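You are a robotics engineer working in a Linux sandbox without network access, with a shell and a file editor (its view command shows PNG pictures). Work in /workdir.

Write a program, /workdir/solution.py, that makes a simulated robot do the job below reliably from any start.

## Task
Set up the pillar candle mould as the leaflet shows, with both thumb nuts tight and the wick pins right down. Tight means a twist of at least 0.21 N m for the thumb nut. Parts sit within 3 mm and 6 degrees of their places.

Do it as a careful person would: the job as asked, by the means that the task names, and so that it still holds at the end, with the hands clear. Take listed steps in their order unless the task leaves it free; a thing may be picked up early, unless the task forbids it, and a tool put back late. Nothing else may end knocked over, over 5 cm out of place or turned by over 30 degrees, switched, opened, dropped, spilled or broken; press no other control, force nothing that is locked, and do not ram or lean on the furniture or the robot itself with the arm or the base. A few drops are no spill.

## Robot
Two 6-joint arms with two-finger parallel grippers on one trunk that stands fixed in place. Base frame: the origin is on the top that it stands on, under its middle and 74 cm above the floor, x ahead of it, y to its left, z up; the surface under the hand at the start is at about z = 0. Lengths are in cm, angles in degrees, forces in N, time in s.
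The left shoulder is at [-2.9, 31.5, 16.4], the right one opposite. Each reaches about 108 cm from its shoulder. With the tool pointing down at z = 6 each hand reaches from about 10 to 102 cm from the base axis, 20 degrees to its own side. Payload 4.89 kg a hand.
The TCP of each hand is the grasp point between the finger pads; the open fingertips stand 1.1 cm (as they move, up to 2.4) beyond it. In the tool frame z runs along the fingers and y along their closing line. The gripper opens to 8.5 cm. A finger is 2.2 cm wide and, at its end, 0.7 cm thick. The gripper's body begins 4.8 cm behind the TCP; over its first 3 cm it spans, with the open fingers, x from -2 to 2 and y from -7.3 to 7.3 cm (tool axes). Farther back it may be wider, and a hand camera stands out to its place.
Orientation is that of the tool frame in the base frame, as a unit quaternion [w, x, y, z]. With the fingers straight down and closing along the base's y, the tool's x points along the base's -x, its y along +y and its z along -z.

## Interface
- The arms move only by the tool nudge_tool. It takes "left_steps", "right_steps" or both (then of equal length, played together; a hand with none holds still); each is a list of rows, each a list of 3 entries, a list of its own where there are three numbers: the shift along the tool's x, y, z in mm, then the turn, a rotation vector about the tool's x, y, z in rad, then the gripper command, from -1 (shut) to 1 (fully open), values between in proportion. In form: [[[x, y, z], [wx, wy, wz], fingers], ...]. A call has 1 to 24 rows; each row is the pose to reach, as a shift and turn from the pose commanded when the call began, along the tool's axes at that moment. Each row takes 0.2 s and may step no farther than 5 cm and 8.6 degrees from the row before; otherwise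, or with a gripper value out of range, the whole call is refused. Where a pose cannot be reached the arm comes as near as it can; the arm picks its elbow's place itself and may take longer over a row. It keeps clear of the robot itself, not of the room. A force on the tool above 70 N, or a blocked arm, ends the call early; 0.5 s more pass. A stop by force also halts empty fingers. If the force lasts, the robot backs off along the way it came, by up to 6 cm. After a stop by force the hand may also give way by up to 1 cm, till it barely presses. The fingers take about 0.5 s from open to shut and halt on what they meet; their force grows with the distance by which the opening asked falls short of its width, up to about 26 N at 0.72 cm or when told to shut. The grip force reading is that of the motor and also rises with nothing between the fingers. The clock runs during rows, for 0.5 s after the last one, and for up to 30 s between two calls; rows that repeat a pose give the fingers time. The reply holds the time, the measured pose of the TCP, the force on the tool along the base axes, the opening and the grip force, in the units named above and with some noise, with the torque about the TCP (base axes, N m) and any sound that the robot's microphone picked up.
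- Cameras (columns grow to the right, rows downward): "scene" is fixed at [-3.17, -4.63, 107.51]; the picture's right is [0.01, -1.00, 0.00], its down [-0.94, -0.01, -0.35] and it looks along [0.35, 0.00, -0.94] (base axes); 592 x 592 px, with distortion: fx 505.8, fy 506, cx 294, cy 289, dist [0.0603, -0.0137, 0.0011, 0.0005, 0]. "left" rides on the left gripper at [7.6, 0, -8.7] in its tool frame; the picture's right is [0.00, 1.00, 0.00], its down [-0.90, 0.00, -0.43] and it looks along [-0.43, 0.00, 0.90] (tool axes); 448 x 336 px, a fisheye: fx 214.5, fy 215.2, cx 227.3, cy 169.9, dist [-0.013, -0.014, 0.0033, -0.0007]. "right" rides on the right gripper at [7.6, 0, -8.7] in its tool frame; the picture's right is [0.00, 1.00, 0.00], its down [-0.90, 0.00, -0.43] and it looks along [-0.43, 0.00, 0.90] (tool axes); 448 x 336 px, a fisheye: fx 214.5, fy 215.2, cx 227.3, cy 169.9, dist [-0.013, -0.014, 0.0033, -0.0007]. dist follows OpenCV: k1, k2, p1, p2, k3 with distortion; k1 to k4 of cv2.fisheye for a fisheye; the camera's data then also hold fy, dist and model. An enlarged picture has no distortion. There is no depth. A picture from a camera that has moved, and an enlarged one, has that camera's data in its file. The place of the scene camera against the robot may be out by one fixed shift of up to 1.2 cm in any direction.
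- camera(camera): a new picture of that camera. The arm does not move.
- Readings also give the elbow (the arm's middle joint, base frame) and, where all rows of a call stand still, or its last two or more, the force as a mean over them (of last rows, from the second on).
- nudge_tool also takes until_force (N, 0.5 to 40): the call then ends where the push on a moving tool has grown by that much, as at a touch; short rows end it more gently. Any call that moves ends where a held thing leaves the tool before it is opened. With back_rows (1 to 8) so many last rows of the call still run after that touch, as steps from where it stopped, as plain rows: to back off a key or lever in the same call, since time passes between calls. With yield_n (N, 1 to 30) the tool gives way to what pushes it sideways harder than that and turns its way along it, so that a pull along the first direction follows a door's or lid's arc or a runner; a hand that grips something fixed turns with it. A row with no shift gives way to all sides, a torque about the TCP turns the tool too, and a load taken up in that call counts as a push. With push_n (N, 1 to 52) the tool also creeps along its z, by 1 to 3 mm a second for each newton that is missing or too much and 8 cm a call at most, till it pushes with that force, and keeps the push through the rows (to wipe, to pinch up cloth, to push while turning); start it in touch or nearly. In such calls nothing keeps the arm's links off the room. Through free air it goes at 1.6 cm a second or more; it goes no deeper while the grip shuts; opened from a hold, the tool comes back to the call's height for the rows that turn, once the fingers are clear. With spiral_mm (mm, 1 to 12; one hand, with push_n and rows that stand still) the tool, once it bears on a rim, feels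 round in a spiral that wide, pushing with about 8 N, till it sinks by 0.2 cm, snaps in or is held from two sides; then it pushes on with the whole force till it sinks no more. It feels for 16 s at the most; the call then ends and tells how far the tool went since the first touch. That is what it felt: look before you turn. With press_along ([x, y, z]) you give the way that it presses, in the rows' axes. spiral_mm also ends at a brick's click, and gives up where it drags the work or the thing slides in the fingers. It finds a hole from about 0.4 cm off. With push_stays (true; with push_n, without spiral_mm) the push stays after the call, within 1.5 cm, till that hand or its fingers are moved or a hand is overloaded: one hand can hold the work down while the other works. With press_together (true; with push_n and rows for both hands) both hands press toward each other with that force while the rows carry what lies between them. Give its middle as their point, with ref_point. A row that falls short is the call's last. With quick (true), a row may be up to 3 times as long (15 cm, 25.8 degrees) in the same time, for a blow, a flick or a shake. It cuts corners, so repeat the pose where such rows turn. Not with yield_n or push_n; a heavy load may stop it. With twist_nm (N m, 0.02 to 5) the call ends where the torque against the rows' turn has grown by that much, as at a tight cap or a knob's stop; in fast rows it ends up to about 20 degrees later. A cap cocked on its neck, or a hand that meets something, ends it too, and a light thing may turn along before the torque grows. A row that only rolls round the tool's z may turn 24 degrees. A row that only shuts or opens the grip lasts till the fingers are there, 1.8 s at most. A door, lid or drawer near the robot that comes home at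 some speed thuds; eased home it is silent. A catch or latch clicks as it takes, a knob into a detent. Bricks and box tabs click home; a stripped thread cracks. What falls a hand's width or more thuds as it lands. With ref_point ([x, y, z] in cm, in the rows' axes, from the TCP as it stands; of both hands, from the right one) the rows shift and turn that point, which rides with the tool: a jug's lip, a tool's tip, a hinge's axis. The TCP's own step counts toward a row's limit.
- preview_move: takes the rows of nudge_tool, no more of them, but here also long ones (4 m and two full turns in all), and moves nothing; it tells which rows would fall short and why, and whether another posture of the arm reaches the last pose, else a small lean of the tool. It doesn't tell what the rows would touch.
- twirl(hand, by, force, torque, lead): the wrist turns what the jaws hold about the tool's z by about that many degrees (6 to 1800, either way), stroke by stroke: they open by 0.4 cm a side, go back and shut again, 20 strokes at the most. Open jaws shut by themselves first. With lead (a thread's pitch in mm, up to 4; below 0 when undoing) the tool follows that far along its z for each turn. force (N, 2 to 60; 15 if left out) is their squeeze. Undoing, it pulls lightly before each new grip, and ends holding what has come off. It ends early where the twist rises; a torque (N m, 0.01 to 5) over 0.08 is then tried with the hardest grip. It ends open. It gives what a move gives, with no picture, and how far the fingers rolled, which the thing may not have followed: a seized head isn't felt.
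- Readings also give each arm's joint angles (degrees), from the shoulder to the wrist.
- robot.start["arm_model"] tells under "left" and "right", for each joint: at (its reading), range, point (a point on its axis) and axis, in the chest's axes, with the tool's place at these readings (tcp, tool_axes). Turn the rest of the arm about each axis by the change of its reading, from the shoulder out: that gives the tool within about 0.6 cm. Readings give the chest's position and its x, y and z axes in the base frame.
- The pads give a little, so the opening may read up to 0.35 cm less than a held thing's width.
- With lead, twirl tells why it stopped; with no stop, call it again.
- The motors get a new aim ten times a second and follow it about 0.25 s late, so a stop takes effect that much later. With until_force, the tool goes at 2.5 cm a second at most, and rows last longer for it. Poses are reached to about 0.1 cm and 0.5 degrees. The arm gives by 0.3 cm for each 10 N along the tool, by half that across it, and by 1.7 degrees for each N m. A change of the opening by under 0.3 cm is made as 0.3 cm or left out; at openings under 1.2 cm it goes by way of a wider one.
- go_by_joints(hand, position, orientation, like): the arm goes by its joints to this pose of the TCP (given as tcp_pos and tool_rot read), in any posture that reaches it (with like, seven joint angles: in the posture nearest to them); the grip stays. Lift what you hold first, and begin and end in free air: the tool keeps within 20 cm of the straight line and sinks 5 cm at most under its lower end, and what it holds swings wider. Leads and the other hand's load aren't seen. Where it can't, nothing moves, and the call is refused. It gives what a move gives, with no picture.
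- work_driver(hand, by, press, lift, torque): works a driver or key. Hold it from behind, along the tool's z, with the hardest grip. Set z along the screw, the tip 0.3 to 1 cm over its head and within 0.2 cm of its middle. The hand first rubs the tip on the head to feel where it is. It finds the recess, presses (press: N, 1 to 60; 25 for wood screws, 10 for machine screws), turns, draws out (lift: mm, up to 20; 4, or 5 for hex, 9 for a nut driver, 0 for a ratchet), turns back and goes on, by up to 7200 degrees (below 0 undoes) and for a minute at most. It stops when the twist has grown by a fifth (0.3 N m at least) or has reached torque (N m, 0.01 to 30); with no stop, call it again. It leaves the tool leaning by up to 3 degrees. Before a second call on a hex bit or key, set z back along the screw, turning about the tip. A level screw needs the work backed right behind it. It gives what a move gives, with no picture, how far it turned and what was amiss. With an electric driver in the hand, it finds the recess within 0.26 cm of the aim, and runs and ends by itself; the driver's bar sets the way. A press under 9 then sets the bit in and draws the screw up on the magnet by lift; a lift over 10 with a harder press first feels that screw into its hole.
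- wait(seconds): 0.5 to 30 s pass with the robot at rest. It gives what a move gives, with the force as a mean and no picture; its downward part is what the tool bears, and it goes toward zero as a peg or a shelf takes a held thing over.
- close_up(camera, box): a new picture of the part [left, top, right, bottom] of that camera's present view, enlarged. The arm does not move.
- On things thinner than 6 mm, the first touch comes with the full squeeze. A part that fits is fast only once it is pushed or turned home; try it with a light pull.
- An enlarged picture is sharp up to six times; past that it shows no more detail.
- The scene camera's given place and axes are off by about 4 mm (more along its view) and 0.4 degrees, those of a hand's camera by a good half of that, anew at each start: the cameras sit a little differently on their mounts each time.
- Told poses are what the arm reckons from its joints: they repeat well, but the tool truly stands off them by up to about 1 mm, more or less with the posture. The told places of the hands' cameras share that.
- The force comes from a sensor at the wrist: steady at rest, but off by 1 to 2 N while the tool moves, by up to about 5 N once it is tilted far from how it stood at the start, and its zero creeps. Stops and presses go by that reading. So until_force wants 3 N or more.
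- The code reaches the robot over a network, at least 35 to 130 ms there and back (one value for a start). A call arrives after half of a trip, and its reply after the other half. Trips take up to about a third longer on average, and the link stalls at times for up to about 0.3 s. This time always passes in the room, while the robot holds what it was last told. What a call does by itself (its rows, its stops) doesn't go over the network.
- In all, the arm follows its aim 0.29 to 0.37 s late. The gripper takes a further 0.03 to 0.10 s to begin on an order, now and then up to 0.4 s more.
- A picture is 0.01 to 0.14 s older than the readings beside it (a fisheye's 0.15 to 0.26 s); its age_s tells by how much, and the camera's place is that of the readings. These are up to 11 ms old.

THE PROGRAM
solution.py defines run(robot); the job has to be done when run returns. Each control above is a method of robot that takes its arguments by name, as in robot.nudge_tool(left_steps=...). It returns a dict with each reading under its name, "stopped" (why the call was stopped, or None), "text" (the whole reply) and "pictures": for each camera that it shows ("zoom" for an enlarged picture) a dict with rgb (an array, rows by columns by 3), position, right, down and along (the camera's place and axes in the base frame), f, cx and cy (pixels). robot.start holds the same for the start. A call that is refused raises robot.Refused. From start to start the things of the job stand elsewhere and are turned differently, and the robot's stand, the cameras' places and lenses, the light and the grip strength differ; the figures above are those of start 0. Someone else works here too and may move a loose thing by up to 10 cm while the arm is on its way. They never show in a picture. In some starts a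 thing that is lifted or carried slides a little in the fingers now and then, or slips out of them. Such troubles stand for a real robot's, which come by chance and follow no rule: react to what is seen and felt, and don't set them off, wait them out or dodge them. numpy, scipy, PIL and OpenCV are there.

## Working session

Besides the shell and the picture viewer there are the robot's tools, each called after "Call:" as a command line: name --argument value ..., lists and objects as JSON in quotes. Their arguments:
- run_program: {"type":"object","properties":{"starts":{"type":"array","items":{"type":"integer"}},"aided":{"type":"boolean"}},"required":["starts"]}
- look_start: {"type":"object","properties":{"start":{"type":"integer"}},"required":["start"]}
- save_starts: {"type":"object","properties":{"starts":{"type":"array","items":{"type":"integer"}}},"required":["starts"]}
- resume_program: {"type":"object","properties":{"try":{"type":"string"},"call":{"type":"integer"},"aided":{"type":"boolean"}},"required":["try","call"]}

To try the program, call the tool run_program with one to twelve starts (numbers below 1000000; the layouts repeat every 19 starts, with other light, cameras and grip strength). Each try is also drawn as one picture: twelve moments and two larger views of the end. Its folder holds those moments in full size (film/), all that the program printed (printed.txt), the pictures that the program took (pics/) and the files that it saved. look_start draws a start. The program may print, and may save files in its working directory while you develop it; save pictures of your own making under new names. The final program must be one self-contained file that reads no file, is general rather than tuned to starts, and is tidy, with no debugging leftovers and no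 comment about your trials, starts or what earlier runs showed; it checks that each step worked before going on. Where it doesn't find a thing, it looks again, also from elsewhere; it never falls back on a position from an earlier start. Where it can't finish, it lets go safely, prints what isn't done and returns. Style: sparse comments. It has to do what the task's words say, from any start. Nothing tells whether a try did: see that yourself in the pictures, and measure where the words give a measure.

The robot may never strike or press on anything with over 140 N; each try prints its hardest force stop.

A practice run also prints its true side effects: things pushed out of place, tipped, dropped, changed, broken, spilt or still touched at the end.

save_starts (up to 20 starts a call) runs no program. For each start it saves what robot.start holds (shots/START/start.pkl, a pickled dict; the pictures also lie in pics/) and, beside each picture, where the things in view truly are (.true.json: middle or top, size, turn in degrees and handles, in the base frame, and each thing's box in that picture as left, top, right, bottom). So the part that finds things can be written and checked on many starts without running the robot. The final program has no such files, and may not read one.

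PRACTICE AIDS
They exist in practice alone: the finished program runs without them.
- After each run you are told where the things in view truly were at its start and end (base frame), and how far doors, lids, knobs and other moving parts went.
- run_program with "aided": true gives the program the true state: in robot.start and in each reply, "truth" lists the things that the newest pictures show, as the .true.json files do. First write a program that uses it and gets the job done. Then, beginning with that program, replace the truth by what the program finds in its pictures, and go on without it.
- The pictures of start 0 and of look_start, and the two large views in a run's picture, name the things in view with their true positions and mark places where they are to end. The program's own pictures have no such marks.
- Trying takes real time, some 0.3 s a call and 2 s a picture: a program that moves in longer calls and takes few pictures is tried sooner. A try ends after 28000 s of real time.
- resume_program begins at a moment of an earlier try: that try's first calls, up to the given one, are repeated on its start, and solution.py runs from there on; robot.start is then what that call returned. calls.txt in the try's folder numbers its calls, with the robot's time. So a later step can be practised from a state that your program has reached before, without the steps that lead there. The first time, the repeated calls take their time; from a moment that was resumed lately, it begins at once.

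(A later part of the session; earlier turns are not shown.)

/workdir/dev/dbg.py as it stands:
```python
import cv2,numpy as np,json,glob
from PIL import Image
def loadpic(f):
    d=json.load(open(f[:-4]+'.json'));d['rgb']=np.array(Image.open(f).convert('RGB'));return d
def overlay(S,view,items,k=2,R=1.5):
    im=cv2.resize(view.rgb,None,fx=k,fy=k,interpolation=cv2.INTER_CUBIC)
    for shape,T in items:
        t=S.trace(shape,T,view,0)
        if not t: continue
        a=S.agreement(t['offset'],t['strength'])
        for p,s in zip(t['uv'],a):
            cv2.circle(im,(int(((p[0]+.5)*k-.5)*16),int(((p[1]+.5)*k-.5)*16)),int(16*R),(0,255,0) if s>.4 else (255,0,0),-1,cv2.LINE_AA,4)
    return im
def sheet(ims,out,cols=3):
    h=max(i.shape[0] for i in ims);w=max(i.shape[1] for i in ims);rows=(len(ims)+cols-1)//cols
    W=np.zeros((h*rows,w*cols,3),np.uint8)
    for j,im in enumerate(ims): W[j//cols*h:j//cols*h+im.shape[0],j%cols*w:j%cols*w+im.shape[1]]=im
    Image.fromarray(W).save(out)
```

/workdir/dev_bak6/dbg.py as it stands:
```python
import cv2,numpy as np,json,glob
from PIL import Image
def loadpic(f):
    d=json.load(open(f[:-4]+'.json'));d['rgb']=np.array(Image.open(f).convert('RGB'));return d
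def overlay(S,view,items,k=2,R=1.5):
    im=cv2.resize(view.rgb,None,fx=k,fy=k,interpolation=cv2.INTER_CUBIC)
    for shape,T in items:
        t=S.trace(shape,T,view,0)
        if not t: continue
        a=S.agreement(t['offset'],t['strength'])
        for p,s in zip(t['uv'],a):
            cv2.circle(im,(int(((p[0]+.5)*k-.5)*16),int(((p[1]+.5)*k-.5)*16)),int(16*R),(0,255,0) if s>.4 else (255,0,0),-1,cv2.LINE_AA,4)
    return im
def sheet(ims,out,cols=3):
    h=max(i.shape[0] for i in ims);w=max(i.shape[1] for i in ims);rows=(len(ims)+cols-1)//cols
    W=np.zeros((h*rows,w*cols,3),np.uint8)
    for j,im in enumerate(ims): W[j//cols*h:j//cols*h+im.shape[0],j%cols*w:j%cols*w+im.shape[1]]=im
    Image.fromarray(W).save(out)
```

Call:
run_program --starts '[98,100,103,107,108,109,110,111,112,113]' --aided true

```text
start 98: the program ran to its end; ended at 1189 s after 994 calls; force stops 0; side effects: none; picture: runs/019_start98/film.png
truly, at the start (base frame, cm): mould base middle [25.0, -1.1, 6.2], turned -166.0 degrees; round seal middle [15.1, 24.5, 2.1], turned 80.0 degrees; round mould tube middle [22.1, 38.9, 5.7], turned -108.0 degrees; wick pin middle [26.5, -32.3, 7.2], turned -87.0 degrees; hexagonal seal middle [29.4, 31.2, 2.3], turned 162.0 degrees; hexagonal mould tube middle [31.6, 41.0, 5.7], turned -80.0 degrees; wick pin middle [32.5, -32.0, 7.2], turned -87.0 degrees; square seal middle [40.8, 23.3, 2.3], turned 85.0 degrees; square mould tube middle [38.0, 30.9, 5.7], turned 28.0 degrees; wick pin middle [38.5, -31.7, 7.2], turned -87.0 degrees; clamp bar middle [29.8, -16.6, 3.0], turned 3.0 degrees; thumb nut middle [23.2, -25.0, 2.2], turned 93.0 degrees; thumb nut middle [33.2, -24.5, 2.2], turned 93.0 degrees; napkin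 middle [30.8, -51.8, 1.6], its own corners [[28.5, -56.1, 0.1], [23.0, -50.7, 0.4], [26.9, -40.3, 2.9], [40.5, -58.1, 0.1]], 34% lying open; mould leaflet middle [57.3, 2.7, 13.3], turned -87.0 degrees; clamp board middle [30.2, -24.6, 2.5], turned -87.0 degrees
truly, at the end (base frame, cm): mould base middle [25.0, -1.3, 6.2], turned -166.0 degrees; round seal middle [31.4, 0.2, 2.1], turned 12.0 degrees; round mould tube middle [31.5, 0.3, 5.9], turned -112.0 degrees; wick pin middle [18.7, -2.8, 7.1], turned 8.0 degrees; hexagonal seal middle [25.0, -1.3, 2.1], turned 74.0 degrees; hexagonal mould tube middle [25.0, -1.3, 5.9], turned -166.0 degrees; wick pin middle [31.5, 0.2, 7.1], turned -33.0 degrees; square seal middle [18.6, -2.9, 2.1], turned -166.0 degrees; square mould tube middle [18.6, -2.9, 5.9], turned 14.0 degrees; wick pin middle [25.1, -1.3, 7.1], turned -38.0 degrees; clamp bar middle [25.1, -1.3, 10.6], turned 13.0 degrees; thumb nut middle [36.3, 1.4, 11.8], turned 133.0 degrees; thumb nut middle [13.7, -4.0, 11.8], turned 171.0 degrees; napkin middle [30.8, -51.8, 1.6], its own corners [[28.5, -56.1, 0.1], [23.0, -50.7, 0.4], [26.9, -40.3, 2.9], [40.5, -58.1, 0.1]], 34% lying open; purple t-shirt middle [59.4, 42.5, 3.9], its own corners (two of the hem, then the upper outer ends) [[51.4, 43.0, 0.6], [59.0, 44.8, 0.5], [61.1, 32.7, 0.5], [53.4, 49.8, 0.7]], the middle of its top edge [68.6, 37.3, 0.5], 17% lying open; laundry basket middle [58.6, 41.5, 4.5], turned -90.0 degrees
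The mould is set up.

start 100: the program ran to its end; ended at 1386 s after 1018 calls; force stops 0; side effects: none; picture: runs/019_start100/film.png
truly, at the start (base frame, cm): mould base middle [28.4, 0.1, 6.2], turned -85.0 degrees; round seal middle [16.0, 26.0, 2.0], turned -154.0 degrees; round mould tube middle [18.8, 40.3, 5.7], turned -141.0 degrees; wick pin middle [26.7, -35.0, 7.2], turned -90.0 degrees; hexagonal seal middle [38.2, 27.7, 2.3], turned -34.0 degrees; hexagonal mould tube middle [34.1, 36.1, 5.7], turned -11.0 degrees; wick pin middle [32.7, -35.0, 7.2], turned -90.0 degrees; square seal middle [39.5, 16.8, 1.8], turned -24.0 degrees; square mould tube middle [41.8, 49.8, 2.2], turned -142.0 degrees; wick pin middle [38.7, -35.0, 7.2], turned -90.0 degrees; clamp bar middle [30.8, -19.5, 3.0], turned 0.0 degrees; thumb nut middle [23.8, -27.5, 2.2], turned 90.0 degrees; thumb nut middle [33.8, -27.5, 2.2], turned 90.0 degrees; mould leaflet middle [56.9, -6.1, 13.3], turned -89.0 degrees; purple t-shirt middle [59.5, 42.5, 3.9], its own corners (two of the hem, then the upper outer ends) [[51.4, 43.0, 0.6], [59.0, 44.8, 0.5], [61.1, 32.7, 0.5], [53.4, 49.8, 0.7]], the middle of its top edge [68.6, 37.2, 0.5], 17% lying open; laundry basket middle [58.6, 41.5, 4.5], turned -90.0 degrees
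truly, at the end (base frame, cm): mould base middle [28.2, -0.1, 6.2], turned -85.0 degrees; round seal middle [27.6, 6.5, 2.1], turned -153.0 degrees; round mould tube middle [27.7, 6.6, 5.9], turned 152.0 degrees; wick pin middle [28.3, 0.0, 7.1], turned 11.0 degrees; hexagonal seal middle [28.2, 0.0, 2.1], turned -25.0 degrees; hexagonal mould tube middle [28.2, 0.0, 5.9], turned -25.0 degrees; wick pin middle [27.7, 6.5, 7.1], turned -21.0 degrees; square seal middle [28.8, -6.6, 2.1], turned 95.0 degrees; square mould tube middle [28.8, -6.6, 5.9], turned -85.0 degrees; wick pin middle [28.8, -6.7, 7.1], turned -41.0 degrees; clamp bar middle [28.2, 0.0, 10.6], turned 95.0 degrees; thumb nut middle [29.2, -11.6, 11.8], turned 52.0 degrees; thumb nut middle [27.2, 11.5, 11.8], turned 154.0 degrees; napkin middle [30.8, -51.8, 1.6], its own corners [[28.4, -56.1, 0.1], [23.0, -50.8, 0.4], [26.8, -40.6, 2.8], [40.5, -58.1, 0.1]], 34% lying open; purple t-shirt middle [59.5, 42.5, 3.9], its own corners (two of the hem, then the upper outer ends) [[51.4, 43.0, 0.6], [59.0, 44.8, 0.5], [61.1, 32.7, 0.5], [53.4, 49.8, 0.7]], the middle of its top edge [68.6, 37.2, 0.5], 17% lying open; laundry basket middle [58.6, 41.5, 4.5], turned -90.0 degrees
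The mould is set up.

start 103: the program ran to its end; ended at 1245 s after 986 calls; force stops 0; side effects: none; picture: runs/019_start103/film.png
truly, at the start (base frame, cm): mould base middle [26.1, -7.4, 6.2], turned 165.0 degrees; round seal middle [27.3, 11.9, 2.3], turned -149.0 degrees; round mould tube middle [13.6, 26.6, 4.3], turned 29.0 degrees; wick pin middle [26.7, -44.9, 7.2], turned -90.0 degrees; hexagonal seal middle [24.5, 33.5, 1.9], turned 167.0 degrees; hexagonal mould tube middle [29.5, 23.5, 5.7], turned -24.0 degrees; wick pin middle [32.7, -44.9, 7.2], turned -90.0 degrees; square seal middle [38.1, 9.7, 2.3], turned -112.0 degrees; square mould tube middle [35.8, 31.9, 5.7], turned -33.0 degrees; wick pin middle [38.7, -44.9, 7.2], turned -90.0 degrees; clamp bar middle [30.8, -29.5, 3.0], turned 0.0 degrees; thumb nut middle [23.8, -37.5, 2.2], turned 90.0 degrees; thumb nut middle [33.8, -37.5, 2.2], turned 90.0 degrees; mould leaflet middle [57.5, -7.9, 13.3], turned -90.0 degrees; napkin middle [30.9, -61.8, 1.6], its own corners [[28.5, -66.1, 0.1], [23.0, -60.7, 0.4], [26.8, -50.6, 2.8], [40.5, -68.1, 0.1]], 34% lying open
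truly, at the end (base frame, cm): mould base middle [26.0, -7.7, 6.2], turned 166.0 degrees; round seal middle [32.4, -9.3, 2.1], turned -173.0 degrees; round mould tube middle [32.4, -9.3, 5.9], turned -58.0 degrees; wick pin middle [19.7, -6.0, 7.1], turned -30.0 degrees; hexagonal seal middle [26.0, -7.6, 2.1], turned -14.0 degrees; hexagonal mould tube middle [26.0, -7.7, 5.9], turned -74.0 degrees; wick pin middle [26.0, -7.7, 7.1], turned -10.0 degrees; square seal middle [19.7, -6.1, 2.1], turned -105.0 degrees; square mould tube middle [19.7, -6.1, 5.9], turned -15.0 degrees; wick pin middle [32.4, -9.4, 7.1], turned -20.0 degrees; clamp bar middle [26.0, -7.7, 10.6], turned -15.0 degrees; thumb nut middle [37.3, -10.6, 11.8], turned 15.0 degrees; thumb nut middle [14.8, -4.8, 11.8], turned 164.0 degrees; clamp board middle [30.8, -37.5, 2.5], turned -90.0 degrees; purple t-shirt middle [59.5, 32.5, 3.9], its own corners (two of the hem, then the upper outer ends) [[51.4, 33.0, 0.6], [59.0, 34.8, 0.5], [61.1, 22.7, 0.5], [53.4, 39.8, 0.7]], the middle of its top edge [68.6, 27.3, 0.5], 17% lying open; laundry basket middle [58.6, 31.5, 4.5], turned -90.0 degrees
The mould is set up.

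start 107: the program ran to its end; ended at 1233 s after 1061 calls; force stops 0; side effects: none; picture: runs/019_start107/film.png
truly, at the start (base frame, cm): mould base middle [35.4, 1.5, 6.2], turned 154.0 degrees; round seal middle [17.4, 27.4, 0.9], turned -37.0 degrees; round mould tube middle [23.3, 39.4, 5.7], turned 173.0 degrees; wick pin middle [31.3, -32.8, 7.2], turned -87.0 degrees; hexagonal seal middle [38.3, 21.8, 2.3], turned 77.0 degrees; hexagonal mould tube middle [34.6, 35.6, 5.7], turned -123.0 degrees; wick pin middle [37.3, -32.5, 7.2], turned -87.0 degrees; square seal middle [46.1, 28.6, 2.3], turned 26.0 degrees; square mould tube middle [47.5, 49.1, 2.2], turned 113.0 degrees; wick pin middle [43.3, -32.1, 7.2], turned -87.0 degrees; clamp bar middle [34.5, -17.2, 3.0], turned 3.0 degrees; thumb nut middle [28.0, -25.6, 2.2], turned 93.0 degrees; thumb nut middle [37.9, -25.0, 2.2], turned 93.0 degrees; napkin middle [35.8, -51.8, 1.6], its own corners [[33.5, -56.1, 0.1], [28.0, -50.7, 0.4], [31.9, -40.3, 2.9], [45.5, -58.1, 0.1]], 34% lying open; mould leaflet middle [62.0, 4.2, 13.3], turned -90.0 degrees; clamp board middle [35.0, -25.2, 2.5], turned -87.0 degrees
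truly, at the end (base frame, cm): mould base middle [35.3, 1.2, 6.2], turned 154.0 degrees; round seal middle [41.2, -1.7, 2.1], turned -152.0 degrees; round mould tube middle [41.2, -1.7, 5.9], turned 89.0 degrees; wick pin middle [41.2, -1.7, 7.1], turned -41.0 degrees; hexagonal seal middle [35.3, 1.2, 2.1], turned 34.0 degrees; hexagonal mould tube middle [35.3, 1.2, 5.9], turned -146.0 degrees; wick pin middle [35.3, 1.2, 7.1], turned -32.0 degrees; square seal middle [29.4, 4.1, 2.1], turned -26.0 degrees; square mould tube middle [29.4, 4.2, 5.9], turned -116.0 degrees; wick pin middle [29.3, 4.2, 7.1], turned -31.0 degrees; clamp bar middle [35.3, 1.3, 10.6], turned -26.0 degrees; thumb nut middle [24.9, 6.4, 11.8], turned 124.0 degrees; thumb nut middle [45.7, -3.9, 11.8], turned 125.0 degrees; napkin middle [35.8, -51.8, 1.6], its own corners [[33.5, -56.1, 0.1], [28.0, -50.7, 0.4], [31.9, -40.3, 2.9], [45.5, -58.1, 0.1]], 34% lying open; purple t-shirt middle [64.4, 42.5, 3.9], its own corners (two of the hem, then the upper outer ends) [[56.4, 43.0, 0.6], [64.0, 44.8, 0.5], [66.1, 32.7, 0.5], [58.4, 49.8, 0.7]], the middle of its top edge [73.6, 37.3, 0.5], 17% lying open; clamp board middle [35.0, -25.2, 2.5], turned -87.0 degrees
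The mould is set up.

start 108: the program ran to its end; ended at 1217 s after 1004 calls; force stops 0; side effects: none; picture: runs/019_start108/film.png
truly, at the start (base frame, cm): mould base middle [33.7, -1.1, 6.2], turned 8.0 degrees; round seal middle [17.9, 15.9, 0.9], turned -18.0 degrees; round mould tube middle [20.4, 29.6, 5.7], turned 29.0 degrees; wick pin middle [30.4, -37.0, 7.2], turned -89.0 degrees; hexagonal seal middle [34.9, 16.9, 2.3], turned -87.0 degrees; hexagonal mould tube middle [38.8, 30.3, 5.7], turned -4.0 degrees; wick pin middle [36.4, -36.9, 7.2], turned -89.0 degrees; square seal middle [46.0, 29.1, 2.3], turned -67.0 degrees; square mould tube middle [45.5, 12.5, 5.7], turned -169.0 degrees; wick pin middle [42.4, -36.9, 7.2], turned -89.0 degrees; clamp bar middle [34.4, -21.5, 3.0], turned 1.0 degrees; thumb nut middle [25.0, -33.4, 2.2], turned 39.0 degrees; thumb nut middle [37.4, -29.5, 2.2], turned 91.0 degrees; napkin middle [35.9, -56.8, 1.6], its own corners [[33.5, -61.1, 0.1], [28.0, -55.7, 0.4], [31.9, -45.3, 2.9], [45.5, -63.1, 0.1]], 34% lying open; mould leaflet middle [61.3, -7.3, 13.3], turned -93.0 degrees; clamp board middle [34.4, -29.5, 2.5], turned -89.0 degrees
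truly, at the end (base frame, cm): mould base middle [33.6, -1.3, 6.2], turned 8.0 degrees; round seal middle [27.1, -2.2, 2.1], turned -30.0 degrees; round mould tube middle [27.1, -2.2, 5.9], turned -31.0 degrees; wick pin middle [27.1, -2.3, 7.1], turned -24.0 degrees; hexagonal seal middle [33.6, -1.3, 2.1], turned -112.0 degrees; hexagonal mould tube middle [33.7, -1.3, 5.9], turned -52.0 degrees; wick pin middle [40.2, -0.3, 7.1], turned -37.0 degrees; square seal middle [40.1, -0.3, 2.1], turned 98.0 degrees; square mould tube middle [40.1, -0.4, 5.9], turned -172.0 degrees; wick pin middle [33.7, -1.3, 7.1], turned -37.0 degrees; clamp bar middle [33.7, -1.3, 10.6], turned 9.0 degrees; thumb nut middle [45.1, 0.4, 11.8], turned -152.0 degrees; thumb nut middle [22.2, -2.9, 11.8], turned 129.0 degrees; clamp board middle [34.4, -29.5, 2.5], turned -89.0 degrees; purple t-shirt middle [64.5, 37.5, 3.9], its own corners (two of the hem, then the upper outer ends) [[56.4, 38.0, 0.6], [64.0, 39.8, 0.5], [66.1, 27.7, 0.5], [58.4, 44.8, 0.7]], the middle of its top edge [73.6, 32.3, 0.5], 17% lying open; napkin middle [35.9, -56.8, 1.6], its own corners [[33.5, -61.1, 0.1], [28.0, -55.7, 0.4], [31.9, -45.3, 2.9], [45.5, -63.1, 0.1]], 34% lying open
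The mould is set up.

start 109: the program ran to its end; ended at 1514 s after 1054 calls; force stops 0; side effects: none; picture: runs/019_start109/film.png
truly, at the start (base frame, cm): mould base middle [31.0, -4.1, 6.2], turned -167.0 degrees; round seal middle [19.7, 20.4, 1.6], turned -101.0 degrees; round mould tube middle [16.9, 29.9, 2.5], turned -89.0 degrees; wick pin middle [30.4, -36.2, 7.2], turned -89.0 degrees; hexagonal seal middle [47.7, 28.3, 2.3], turned -88.0 degrees; hexagonal mould tube middle [32.4, 20.7, 5.7], turned 141.0 degrees; wick pin middle [36.4, -36.1, 7.2], turned -89.0 degrees; square seal middle [42.0, 21.3, 2.3], turned 102.0 degrees; square mould tube middle [35.3, 44.4, 2.2], turned 159.0 degrees; wick pin middle [42.4, -36.1, 7.2], turned -89.0 degrees; clamp bar middle [34.3, -20.7, 3.0], turned 1.0 degrees; thumb nut middle [27.4, -28.8, 2.2], turned 91.0 degrees; thumb nut middle [37.4, -28.7, 2.2], turned 91.0 degrees; mould leaflet middle [61.7, -4.0, 13.3], turned -88.0 degrees; napkin middle [35.9, -56.8, 1.6], its own corners [[33.5, -61.1, 0.1], [28.0, -55.7, 0.4], [31.9, -45.3, 2.9], [45.5, -63.1, 0.1]], 34% lying open; clamp board middle [34.4, -28.7, 2.5], turned -89.0 degrees
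truly, at the end (base frame, cm): mould base middle [31.0, -4.3, 6.2], turned -167.0 degrees; round seal middle [37.4, -2.8, 2.1], turned 169.0 degrees; round mould tube middle [37.4, -2.8, 5.9], turned -62.0 degrees; wick pin middle [37.4, -2.9, 7.1], turned -40.0 degrees; hexagonal seal middle [31.0, -4.4, 2.1], turned -107.0 degrees; hexagonal mould tube middle [31.0, -4.4, 5.9], turned 132.0 degrees; wick pin middle [31.0, -4.3, 7.1], turned -34.0 degrees; square seal middle [24.6, -5.8, 2.1], turned 102.0 degrees; square mould tube middle [24.5, -5.8, 5.9], turned -168.0 degrees; wick pin middle [24.6, -5.8, 7.1], turned -33.0 degrees; clamp bar middle [31.0, -4.3, 10.6], turned 13.0 degrees; thumb nut middle [19.7, -6.9, 11.8], turned 180.0 degrees; thumb nut middle [42.3, -1.8, 11.8], turned 102.0 degrees; purple t-shirt middle [64.5, 37.5, 3.9], its own corners (two of the hem, then the upper outer ends) [[56.4, 38.0, 0.6], [64.0, 39.8, 0.5], [66.1, 27.7, 0.5], [58.4, 44.8, 0.7]], the middle of its top edge [73.6, 32.3, 0.5], 17% lying open; clamp board middle [34.4, -28.7, 2.5], turned -89.0 degrees; napkin middle [35.9, -56.8, 1.6], its own corners [[33.5, -61.1, 0.1], [28.0, -55.7, 0.4], [31.9, -45.3, 2.9], [45.5, -63.1, 0.1]], 34% lying open
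The mould is set up.

start 110: the program ran to its end; ended at 4210 s after 5535 calls; force stops 0; side effects: none; picture: runs/019_start110/film.png
truly, at the start (base frame, cm): mould base middle [37.0, -4.0, 6.2], turned 116.0 degrees; round seal middle [25.8, 24.6, 2.3], turned -149.0 degrees; round mould tube middle [16.1, 31.1, 2.5], turned -72.0 degrees; wick pin middle [30.4, -39.6, 7.2], turned -90.0 degrees; hexagonal seal middle [37.6, 16.4, 2.3], turned 28.0 degrees; hexagonal mould tube middle [35.7, 30.7, 5.7], turned -89.0 degrees; wick pin middle [36.4, -39.6, 7.2], turned -90.0 degrees; square seal middle [45.8, 36.1, 2.3], turned -13.0 degrees; square mould tube middle [42.2, 28.6, 5.7], turned -1.0 degrees; wick pin middle [42.4, -39.6, 7.2], turned -90.0 degrees; clamp bar middle [34.6, -24.1, 3.0], turned 0.0 degrees; thumb nut middle [27.5, -32.1, 2.2], turned 90.0 degrees; thumb nut middle [37.5, -32.2, 2.2], turned 90.0 degrees; mould leaflet middle [62.8, -2.6, 13.3], turned -90.0 degrees; napkin middle [35.9, -56.8, 1.6], its own corners [[33.5, -61.1, 0.1], [28.0, -55.7, 0.4], [31.9, -45.3, 2.9], [45.5, -63.1, 0.1]], 34% lying open; clamp board middle [34.5, -32.1, 2.5], turned -90.0 degrees
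truly, at the end (base frame, cm): mould base middle [36.7, -4.1, 6.2], turned 116.0 degrees; round seal middle [39.6, -10.0, 2.1], turned -164.0 degrees; round mould tube middle [39.6, -10.0, 5.9], turned 128.0 degrees; wick pin middle [39.5, -10.0, 7.1], turned -35.0 degrees; hexagonal seal middle [36.8, -4.1, 2.1], turned -4.0 degrees; hexagonal mould tube middle [36.8, -4.1, 5.9], turned 176.0 degrees; wick pin middle [36.4, -39.6, 7.2], turned -90.0 degrees; square seal middle [33.9, 1.8, 2.1], turned -64.0 degrees; square mould tube middle [33.9, 1.8, 5.9], turned -65.0 degrees; wick pin middle [42.4, -39.6, 7.2], turned -90.0 degrees; clamp bar middle [36.7, -4.1, 10.6], turned 115.0 degrees; thumb nut middle [31.7, 6.3, 11.8], turned 156.0 degrees; thumb nut middle [41.7, -14.6, 11.8], turned 117.0 degrees; clamp board middle [34.5, -32.1, 2.5], turned -90.0 degrees; purple t-shirt middle [64.5, 37.5, 3.9], its own corners (two of the hem, then the upper outer ends) [[56.4, 38.0, 0.6], [64.0, 39.8, 0.5], [66.1, 27.7, 0.5], [58.4, 44.8, 0.7]], the middle of its top edge [73.6, 32.3, 0.5], 17% lying open; napkin middle [35.9, -56.8, 1.6], its own corners [[33.5, -61.1, 0.1], [28.0, -55.7, 0.4], [31.9, -45.3, 2.9], [45.5, -63.1, 0.1]], 34% lying open
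placing the hexagonal seal: the hexagonal seal is not in the hand
placing the round tube: the round tube isn't where it was
setting the round tube's wick pin: the wick pin isn't seated
setting the round tube's wick pin: the wick pin isn't where it was
setting the round tube's wick pin: the wick pin is nowhere to be seen
setting the round tube's wick pin: the wick pin is nowhere to be seen
setting the round tube's wick pin: the wick pin is nowhere to be seen
setting the round tube's wick pin: the wick pin is nowhere to be seen
setting the round tube's wick pin: the wick pin is nowhere to be seen
setting the round tube's wick pin: the wick pin is nowhere to be seen
setting the round tube's wick pin: the wick pin is nowhere to be seen
setting the round tube's wick pin: the wick pin is nowhere to be seen
setting the round tube's wick pin: the wick pin is not in the hand
setting the round tube's wick pin: the wick pin is nowhere to be seen
setting the round tube's wick pin: the wick pin is nowhere to be seen
setting the round tube's wick pin: the wick pin is nowhere to be seen
setting the round tube's wick pin: the wick pin is nowhere to be seen
setting the round tube's wick pin: the wick pin is nowhere to be seen
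setting the round tube's wick pin: the wick pin is nowhere to be seen
setting the round tube's wick pin: the wick pin is nowhere to be seen
setting the round tube's wick pin: the wick pin is nowhere to be seen
setting the round tube's wick pin: the wick pin is nowhere to be seen
setting the round tube's wick pin: the wick pin is nowhere to be seen
setting the round tube's wick pin: the wick pin is nowhere to be seen
setting the round tube's wick pin: the wick pin is nowhere to be seen
setting the round tube's wick pin: the wick pin is nowhere to be seen
Not done: setting the round tube's wick pin, setting the hexagonal tube's wick pin, setting the square tube's wick pin.

start 111: the program ran to its end; ended at 1296 s after 1098 calls; force stops 0; side effects: none; picture: runs/019_start111/film.png
truly, at the start (base frame, cm): mould base middle [25.2, 1.9, 6.2], turned 3.0 degrees; round seal middle [16.3, 31.6, 2.1], turned 56.0 degrees; round mould tube middle [15.4, 53.1, 2.5], turned 20.0 degrees; wick pin middle [26.7, -29.9, 7.2], turned -90.0 degrees; hexagonal seal middle [38.8, 22.4, 1.9], turned 42.0 degrees; hexagonal mould tube middle [30.2, 47.4, 5.7], turned -2.0 degrees; wick pin middle [32.7, -29.9, 7.2], turned -90.0 degrees; square seal middle [39.8, 29.5, 2.3], turned -90.0 degrees; square mould tube middle [27.9, 26.0, 5.7], turned 95.0 degrees; wick pin middle [38.7, -29.9, 7.2], turned -90.0 degrees; clamp bar middle [30.8, -14.5, 3.0], turned 0.0 degrees; thumb nut middle [22.1, -26.3, 2.2], turned 69.0 degrees; thumb nut middle [33.8, -22.5, 2.2], turned 90.0 degrees; napkin middle [30.8, -46.8, 1.6], its own corners [[28.5, -51.1, 0.1], [23.0, -45.7, 0.4], [26.8, -35.6, 2.8], [40.5, -53.1, 0.1]], 34% lying open; purple t-shirt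 middle [59.4, 47.5, 3.9], its own corners (two of the hem, then the upper outer ends) [[51.4, 48.0, 0.6], [59.0, 49.8, 0.5], [61.1, 37.7, 0.5], [53.4, 54.8, 0.7]], the middle of its top edge [68.6, 42.3, 0.5], 17% lying open; laundry basket middle [58.6, 46.5, 4.5], turned -90.0 degrees
truly, at the end (base frame, cm): mould base middle [25.2, 1.7, 6.2], turned 3.0 degrees; round seal middle [18.6, 1.3, 2.1], turned 75.0 degrees; round mould tube middle [18.6, 1.3, 5.9], turned 169.0 degrees; wick pin middle [25.2, 1.7, 7.1], turned -7.0 degrees; hexagonal seal middle [25.2, 1.6, 2.1], turned 3.0 degrees; hexagonal mould tube middle [25.2, 1.6, 5.9], turned -57.0 degrees; wick pin middle [18.6, 1.3, 7.1], turned -38.0 degrees; square seal middle [31.8, 2.0, 2.1], turned 93.0 degrees; square mould tube middle [31.7, 1.9, 5.9], turned 93.0 degrees; wick pin middle [31.8, 2.0, 7.1], turned -47.0 degrees; clamp bar middle [25.2, 1.7, 10.6], turned 3.0 degrees; thumb nut middle [36.8, 2.3, 11.8], turned -12.0 degrees; thumb nut middle [13.6, 1.1, 11.8], turned 150.0 degrees; napkin middle [30.8, -46.8, 1.6], its own corners [[28.5, -51.1, 0.1], [23.0, -45.7, 0.4], [26.8, -35.6, 2.8], [40.5, -53.1, 0.1]], 34% lying open; purple t-shirt middle [59.4, 47.5, 3.9], its own corners (two of the hem, then the upper outer ends) [[51.4, 48.0, 0.6], [59.0, 49.8, 0.5], [61.1, 37.7, 0.5], [53.4, 54.8, 0.7]], the middle of its top edge [68.6, 42.3, 0.5], 17% lying open; laundry basket middle [58.6, 46.5, 4.5], turned -90.0 degrees
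placing the round seal: the round seal isn't where it was
The mould is set up.

start 112: the program ran to its end; ended at 1140 s after 957 calls; force stops 0; side effects: none; picture: runs/019_start112/film.png
truly, at the start (base frame, cm): mould base middle [29.2, -3.6, 6.2], turned -170.0 degrees; round seal middle [22.8, 18.5, 2.3], turned 146.0 degrees; round mould tube middle [29.1, 31.3, 5.7], turned -3.0 degrees; wick pin middle [31.7, -44.9, 7.2], turned -90.0 degrees; hexagonal seal middle [46.5, 9.4, 2.3], turned 12.0 degrees; hexagonal mould tube middle [47.3, 23.3, 5.7], turned -136.0 degrees; wick pin middle [37.7, -44.9, 7.2], turned -90.0 degrees; square seal middle [43.1, 33.2, 2.1], turned 46.0 degrees; square mould tube middle [34.2, 13.0, 5.7], turned 149.0 degrees; wick pin middle [43.7, -44.9, 7.2], turned -90.0 degrees; clamp bar middle [35.8, -29.5, 3.0], turned 0.0 degrees; thumb nut middle [28.8, -37.5, 2.2], turned 90.0 degrees; thumb nut middle [38.8, -37.5, 2.2], turned 90.0 degrees; mould leaflet middle [62.3, -7.0, 13.3], turned -89.0 degrees; napkin middle [35.9, -61.8, 1.6], its own corners [[33.5, -66.1, 0.1], [28.0, -60.7, 0.4], [31.8, -50.6, 2.8], [45.5, -68.1, 0.1]], 34% lying open; clamp board middle [35.8, -37.5, 2.5], turned -90.0 degrees
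truly, at the end (base frame, cm): mould base middle [29.1, -3.8, 6.2], turned -169.0 degrees; round seal middle [35.6, -2.7, 2.1], turned 136.0 degrees; round mould tube middle [35.6, -2.7, 5.9], turned -72.0 degrees; wick pin middle [29.2, -3.8, 7.1], turned -15.0 degrees; hexagonal seal middle [29.1, -3.9, 2.1], turned 10.0 degrees; hexagonal mould tube middle [29.1, -3.9, 5.9], turned -170.0 degrees; wick pin middle [22.7, -5.0, 7.1], turned -6.0 degrees; square seal middle [22.6, -5.1, 2.1], turned 11.0 degrees; square mould tube middle [22.6, -5.1, 5.9], turned -169.0 degrees; wick pin middle [35.7, -2.6, 7.1], turned -28.0 degrees; clamp bar middle [29.1, -3.8, 10.6], turned 11.0 degrees; thumb nut middle [17.7, -6.0, 11.8], turned 79.0 degrees; thumb nut middle [40.5, -1.7, 11.8], turned 129.0 degrees; clamp board middle [35.8, -37.5, 2.5], turned -90.0 degrees; purple t-shirt middle [64.5, 32.5, 3.9], its own corners (two of the hem, then the upper outer ends) [[56.4, 33.0, 0.6], [64.0, 34.8, 0.5], [66.1, 22.7, 0.5], [58.4, 39.8, 0.7]], the middle of its top edge [73.6, 27.3, 0.5], 17% lying open; laundry basket middle [63.6, 31.5, 4.5], turned -90.0 degrees
The mould is set up.

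start 113: the program ran to its end; ended at 1468 s after 1246 calls; force stops 0; side effects: none; picture: runs/019_start113/film.png
truly, at the start (base frame, cm): mould base middle [34.3, 4.1, 6.2], turned -176.0 degrees; round seal middle [17.9, 25.3, 0.9], turned -83.0 degrees; round mould tube middle [27.3, 34.0, 5.7], turned -175.0 degrees; wick pin middle [30.7, -37.7, 7.2], turned -80.0 degrees; hexagonal seal middle [31.1, 15.3, 2.3], turned -29.0 degrees; hexagonal mould tube middle [39.5, 24.6, 5.7], turned -161.0 degrees; wick pin middle [36.6, -36.6, 7.2], turned -80.0 degrees; square seal middle [39.5, 16.0, 2.3], turned -155.0 degrees; square mould tube middle [44.7, 37.4, 5.7], turned -67.0 degrees; wick pin middle [42.5, -35.5, 7.2], turned -80.0 degrees; clamp bar middle [32.0, -21.7, 3.0], turned 10.0 degrees; thumb nut middle [26.5, -30.8, 2.2], turned 100.0 degrees; thumb nut middle [36.4, -29.0, 2.2], turned 100.0 degrees; napkin middle [35.9, -56.8, 1.6], its own corners [[33.5, -61.1, 0.1], [28.0, -55.7, 0.4], [31.9, -45.3, 2.9], [45.5, -63.1, 0.1]], 34% lying open; mould leaflet middle [62.9, -1.2, 13.3], turned -91.0 degrees; clamp board middle [33.4, -29.6, 2.5], turned -80.0 degrees
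truly, at the end (base frame, cm): mould base middle [34.3, 4.0, 6.2], turned -176.0 degrees; round seal middle [40.9, 4.4, 2.1], turned 91.0 degrees; round mould tube middle [40.9, 4.4, 5.9], turned 106.0 degrees; wick pin middle [40.8, 4.4, 7.1], turned -1.0 degrees; hexagonal seal middle [34.3, 3.9, 2.1], turned -56.0 degrees; hexagonal mould tube middle [34.2, 3.9, 5.9], turned 124.0 degrees; wick pin middle [34.3, 4.0, 7.1], turned -37.0 degrees; square seal middle [27.7, 3.5, 2.1], turned -86.0 degrees; square mould tube middle [27.7, 3.6, 5.9], turned -86.0 degrees; wick pin middle [27.7, 3.5, 7.1], turned -23.0 degrees; clamp bar middle [34.3, 3.9, 10.6], turned 4.0 degrees; thumb nut middle [22.7, 3.2, 11.8], turned 70.0 degrees; thumb nut middle [45.8, 4.8, 11.8], turned 127.0 degrees; clamp board middle [33.4, -29.6, 2.5], turned -80.0 degrees; purple t-shirt middle [64.5, 37.5, 3.9], its own corners (two of the hem, then the upper outer ends) [[56.4, 38.0, 0.6], [64.0, 39.8, 0.5], [66.1, 27.7, 0.5], [58.4, 44.8, 0.7]], the middle of its top edge [73.6, 32.3, 0.5], 17% lying open; napkin middle [35.9, -56.8, 1.6], its own corners [[33.5, -61.1, 0.1], [28.0, -55.7, 0.4], [31.9, -45.3, 2.9], [45.5, -63.1, 0.1]], 34% lying open
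placing the hexagonal tube: the hexagonal tube is not in the hand
placing the hexagonal tube: the hexagonal tube is not in the hand
The mould is set up.
```

```bash
cd /workdir && cat dev/lg.py && grep -n "wick pin" runs/019_start110/log.txt | sed -n 1,60p | cut -c1-220
```

```text
import sys,re,glob
# lg.py RUN [from] [to] [-a]
a=[x for x in sys.argv[1:] if x!='-a'];full='-a' in sys.argv
lo,hi=(int(a[1]) if len(a)>1 else 0),(int(a[2]) if len(a)>2 else 10**9)
for d in sorted(glob.glob('/workdir/runs/'+a[0])):
    print('#####',d.split('/')[-1]);last=None
    for l in open(d+'/log.txt'):
        m=re.match(r'\[(\d+) ',l)
        if m and not lo<=int(m[1])<=hi:continue
        l=l.rstrip().replace('the force on the tool changed by as much as was asked; the c','touch').replace('nudge_tool ','').replace('the commanded pose is now the measured one','').replace('stopped in row','row')
        l=re.sub(r' +',' ',l).replace('[ ','[').replace(' ]',']')
        q=re.search(r'q=([\d.]+)',l);e=re.search(r'err \[([^\]]*)\]',l)
        big=e and max(abs(float(x)) for x in e[1].split())>.25
        if full or '!!' in l or 'SET DOWN' in l or 'MISSING' in l or 'twirl' in l or 'END' in l or not m or big or ('TAKE' in l and 'lean 0' not in l) or ('watch' in l and float(q[1])<.5) or ('regard' in l and float(q[1])<.31) or 'blocked' in l:
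            k=re.sub(r'^\[.*?\]','',l)
            if k!=last:print(l[:200] if 'twirl' not in l else l[:330])
            last=k
22:[150 132s]   identify wick pin (30.41,-39.61,1.63) y-0 t0.0 q=0.61 err [ 0.01 -0.01  0.03] tt1
23:[150 132s]   identify wick pin (42.43,-39.60,1.60) y-3 t0.0 q=0.61 err [ 0.03 -0.   -0.  ] tt1
24:[150 132s]   identify wick pin (36.41,-39.64,1.60) y0 t0.0 q=0.57 err [ 0.01 -0.04  0.  ] tt1
214:[912 1144s] == setting the round tube's wick pin real 2273 cpu 120
215:[913 1144s] TAKE right wick pin (30.41,-39.61,1.63) y-30 t0.0 lean 0
216:[917 1150s] #119 watch wick pin (30.33,-39.55,1.63) y-30 t0.2 q=0.63 mv [0.12 0.18] err [-0.09  0.04  0.03] tt1
217:[930 1154s] #120 watch wick pin (30.32,-39.55,1.68) y-30 t0.2 q=0.63 mv [0.13 0.19] err [-0.1   0.04  0.08] tt1
218:[934 1159s] #121 watch wick pin (30.35,-39.58,1.59) y-30 t0.1 q=0.69 mv [0.07 0.14] err [-0.06  0.01 -0.01] tt1
219:[940 1170s] INSERT wick pin (39.70,-10.02,2.55) y26 t0.0
220:[942 1172s] #122 regard wick pin (39.91,-9.92,12.99) y26 t1.4 q=0.70 gap 1.4 dg [ 0.24 -0.04 -0.02  0.32 -1.31 -0.  ] err [ 0.11 -0.02 -0.01] tt1
223:[949 1174s] #125 regard wick pin (39.39,-10.11,11.36) y26 t1.2 q=0.65 gap 1.4 dg [-0.23  0.02 -0.03 -0.04  1.52 -0.01] err [-0.01 -0.06 -0.14] tt0
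226:[956 1177s] #128 regard wick pin (39.57,-10.02,11.35) y26 t0.2 q=0.58 gap 1.4 dg [-0. -0.  0.  0. -0. -0.] err [-0.02 -0.01 -0.15] tt1
229:[967 1192s] #131 watch wick pin (39.42,-9.99,2.78) y26 t1.1 q=0.22 mv [0.27 1.08] err [-0.13 -0.09  1.28] tt0
230:[967 1192s] !! setting the round tube's wick pin: the wick pin isn't seated
231:[973 1198s] #132 watch wick pin (39.46,-10.03,2.73) y-64 t1.0 q=0.22 mv [0.21 0.99] err [-0.14 -0.04  1.23] tt0
232:[1010 1217s]   identify wick pin (35.98,-0.34,11.09) y27 t85.3 q=0.30 err [-0.98  4.68  4.44] tt0
234:[1011 1217s] TAKE right wick pin (35.98,-0.34,11.09) y-63 t85.3 lean 45
235:[1016 1233s] #134 watch wick pin (35.53,-0.51,10.95) y-70 t88.8 q=0.25 mv [0.51 4.53] err [-1.18  4.63  3.97] tt0
236:[1016 1233s] !! setting the round tube's wick pin: the wick pin isn't where it was
237:[1055 1257s]   identify wick pin MISSING
239:[1091 1280s]   identify wick pin MISSING
241:[1116 1297s]   identify wick pin MISSING
243:[1156 1326s]   identify wick pin MISSING
245:[1192 1348s]   identify wick pin MISSING
247:[1228 1368s]   identify wick pin MISSING
249:[1228 1368s] !! setting the round tube's wick pin: the wick pin is nowhere to be seen
250:[1268 1398s]   identify wick pin MISSING
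252:[1304 1421s]   identify wick pin MISSING
254:[1340 1440s]   identify wick pin MISSING
256:[1380 1472s]   identify wick pin MISSING
258:[1416 1495s]   identify wick pin MISSING
260:[1441 1511s]   identify wick pin MISSING
262:[1441 1511s] !! setting the round tube's wick pin: the wick pin is nowhere to be seen
263:[1480 1538s]   identify wick pin MISSING
265:[1516 1560s]   identify wick pin MISSING
267:[1541 1577s]   identify wick pin MISSING
269:[1581 1605s]   identify wick pin MISSING
271:[1617 1627s]   identify wick pin MISSING
273:[1653 1646s]   identify wick pin MISSING
275:[1653 1646s] !! setting the round tube's wick pin: the wick pin is nowhere to be seen
276:[1693 1676s]   identify wick pin MISSING
278:[1729 1698s]   identify wick pin MISSING
280:[1765 1718s]   identify wick pin MISSING
282:[1805 1749s]   identify wick pin MISSING
284:[1841 1772s]   identify wick pin MISSING
286:[1866 1788s]   identify wick pin MISSING
288:[1866 1788s] !! setting the round tube's wick pin: the wick pin is nowhere to be seen
289:[1905 1814s]   identify wick pin MISSING
291:[1941 1837s]   identify wick pin MISSING
293:[1966 1854s]   identify wick pin MISSING
295:[2006 1882s]   identify wick pin MISSING
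297:[2042 1905s]   identify wick pin MISSING
299:[2078 1924s]   identify wick pin MISSING
301:[2078 1924s] !! setting the round tube's wick pin: the wick pin is nowhere to be seen
302:[2118 1954s]   identify wick pin MISSING
304:[2154 1977s]   identify wick pin MISSING
306:[2190 1996s]   identify wick pin MISSING
308:[2230 2028s]   identify wick pin MISSING
310:[2266 2050s]   identify wick pin MISSING
312:[2291 2066s]   identify wick pin MISSING
```

```bash
cd /workdir && sed -n 219,232p runs/019_start110/log.txt | cut -c1-260; cat dev/vs.py; python3 dev/vs.py 019_start110 500 130 131 132; grep -h END runs/019_start*/log.txt
```

```text
[940 1170s] INSERT wick pin (39.70,-10.02,2.55) y26 t0.0
[942 1172s] #122 regard wick pin (39.91,-9.92,12.99) y26 t1.4 q=0.70 gap 1.4 dg [ 0.24 -0.04 -0.02  0.32 -1.31 -0.  ] err [ 0.11 -0.02 -0.01] tt1
[944 1172s] #123 watch mould base (36.73,-4.15,0.07) y-64 t0.0 q=0.73 mv [0.12 0.06] err [ 0.03 -0.05  0.07] tt0
[946 1172s] #124 watch clamp bar (36.72,-4.10,10.24) y116 t0.1 q=0.73 mv [0.06 0.15] err [ 0.02 -0.    0.04] tt0
[949 1174s] #125 regard wick pin (39.39,-10.11,11.36) y26 t1.2 q=0.65 gap 1.4 dg [-0.23  0.02 -0.03 -0.04  1.52 -0.01] err [-0.01 -0.06 -0.14] tt0
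[951 1174s] #126 watch mould base (36.73,-4.11,0.07) y-64 t0.0 q=0.74 mv [0.08 0.03] err [ 0.03 -0.01  0.07] tt0
[953 1174s] #127 watch clamp bar (36.72,-4.07,10.24) y116 t0.1 q=0.73 mv [0.05 0.19] err [0.02 0.03 0.04] tt0
[956 1177s] #128 regard wick pin (39.57,-10.02,11.35) y26 t0.2 q=0.58 gap 1.4 dg [-0. -0.  0.  0. -0. -0.] err [-0.02 -0.01 -0.15] tt1
[958 1177s] #129 watch mould base (36.73,-4.12,0.07) y-64 t0.0 q=0.73 mv [0.07 0.03] err [ 0.03 -0.02  0.07] tt0
[960 1177s] #130 watch clamp bar (36.72,-4.07,10.24) y116 t0.1 q=0.73 mv [0.06 0.22] err [0.02 0.03 0.04] tt0
[967 1192s] #131 watch wick pin (39.42,-9.99,2.78) y26 t1.1 q=0.22 mv [0.27 1.08] err [-0.13 -0.09  1.28] tt0
[967 1192s] !! setting the round tube's wick pin: the wick pin isn't seated
[973 1198s] #132 watch wick pin (39.46,-10.03,2.73) y-64 t1.0 q=0.22 mv [0.21 0.99] err [-0.14 -0.04  1.23] tt0
[1010 1217s]   identify wick pin (35.98,-0.34,11.09) y27 t85.3 q=0.30 err [-0.98  4.68  4.44] tt0
import sys,glob
sys.path.insert(0,'/workdir/dev')
from dbg import *
run=glob.glob('/workdir/runs/'+sys.argv[1])[-1];ims=[]
H=int(sys.argv[2])
for n in sys.argv[3:]:
    for f in sorted(glob.glob(f'{run}/v{int(n):03d}_*.jpg')):
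        im=np.array(Image.open(f));k=H/max(im.shape[:2]);im=cv2.resize(im,None,fx=k,fy=k,interpolation=cv2.INTER_AREA);cv2.putText(im,n,(4,18),0,.6,(255,255,0),2);ims.append(im)
sheet(ims,'/tmp/a.png',min(len(ims),max(1,1400//H)))
[1018 1386s] END real 2948 cpu 111
[986 1245s] END real 2524 cpu 105
[1061 1233s] END real 2462 cpu 117
[1004 1217s] END real 2611 cpu 102
[1054 1514s] END real 3382 cpu 114
[5535 4210s] END real 6490 cpu 736
[1098 1296s] END real 2636 cpu 138
[957 1140s] END real 2258 cpu 98
[1246 1468s] END real 2814 cpu 120
[994 1189s] END real 2572 cpu 104
```

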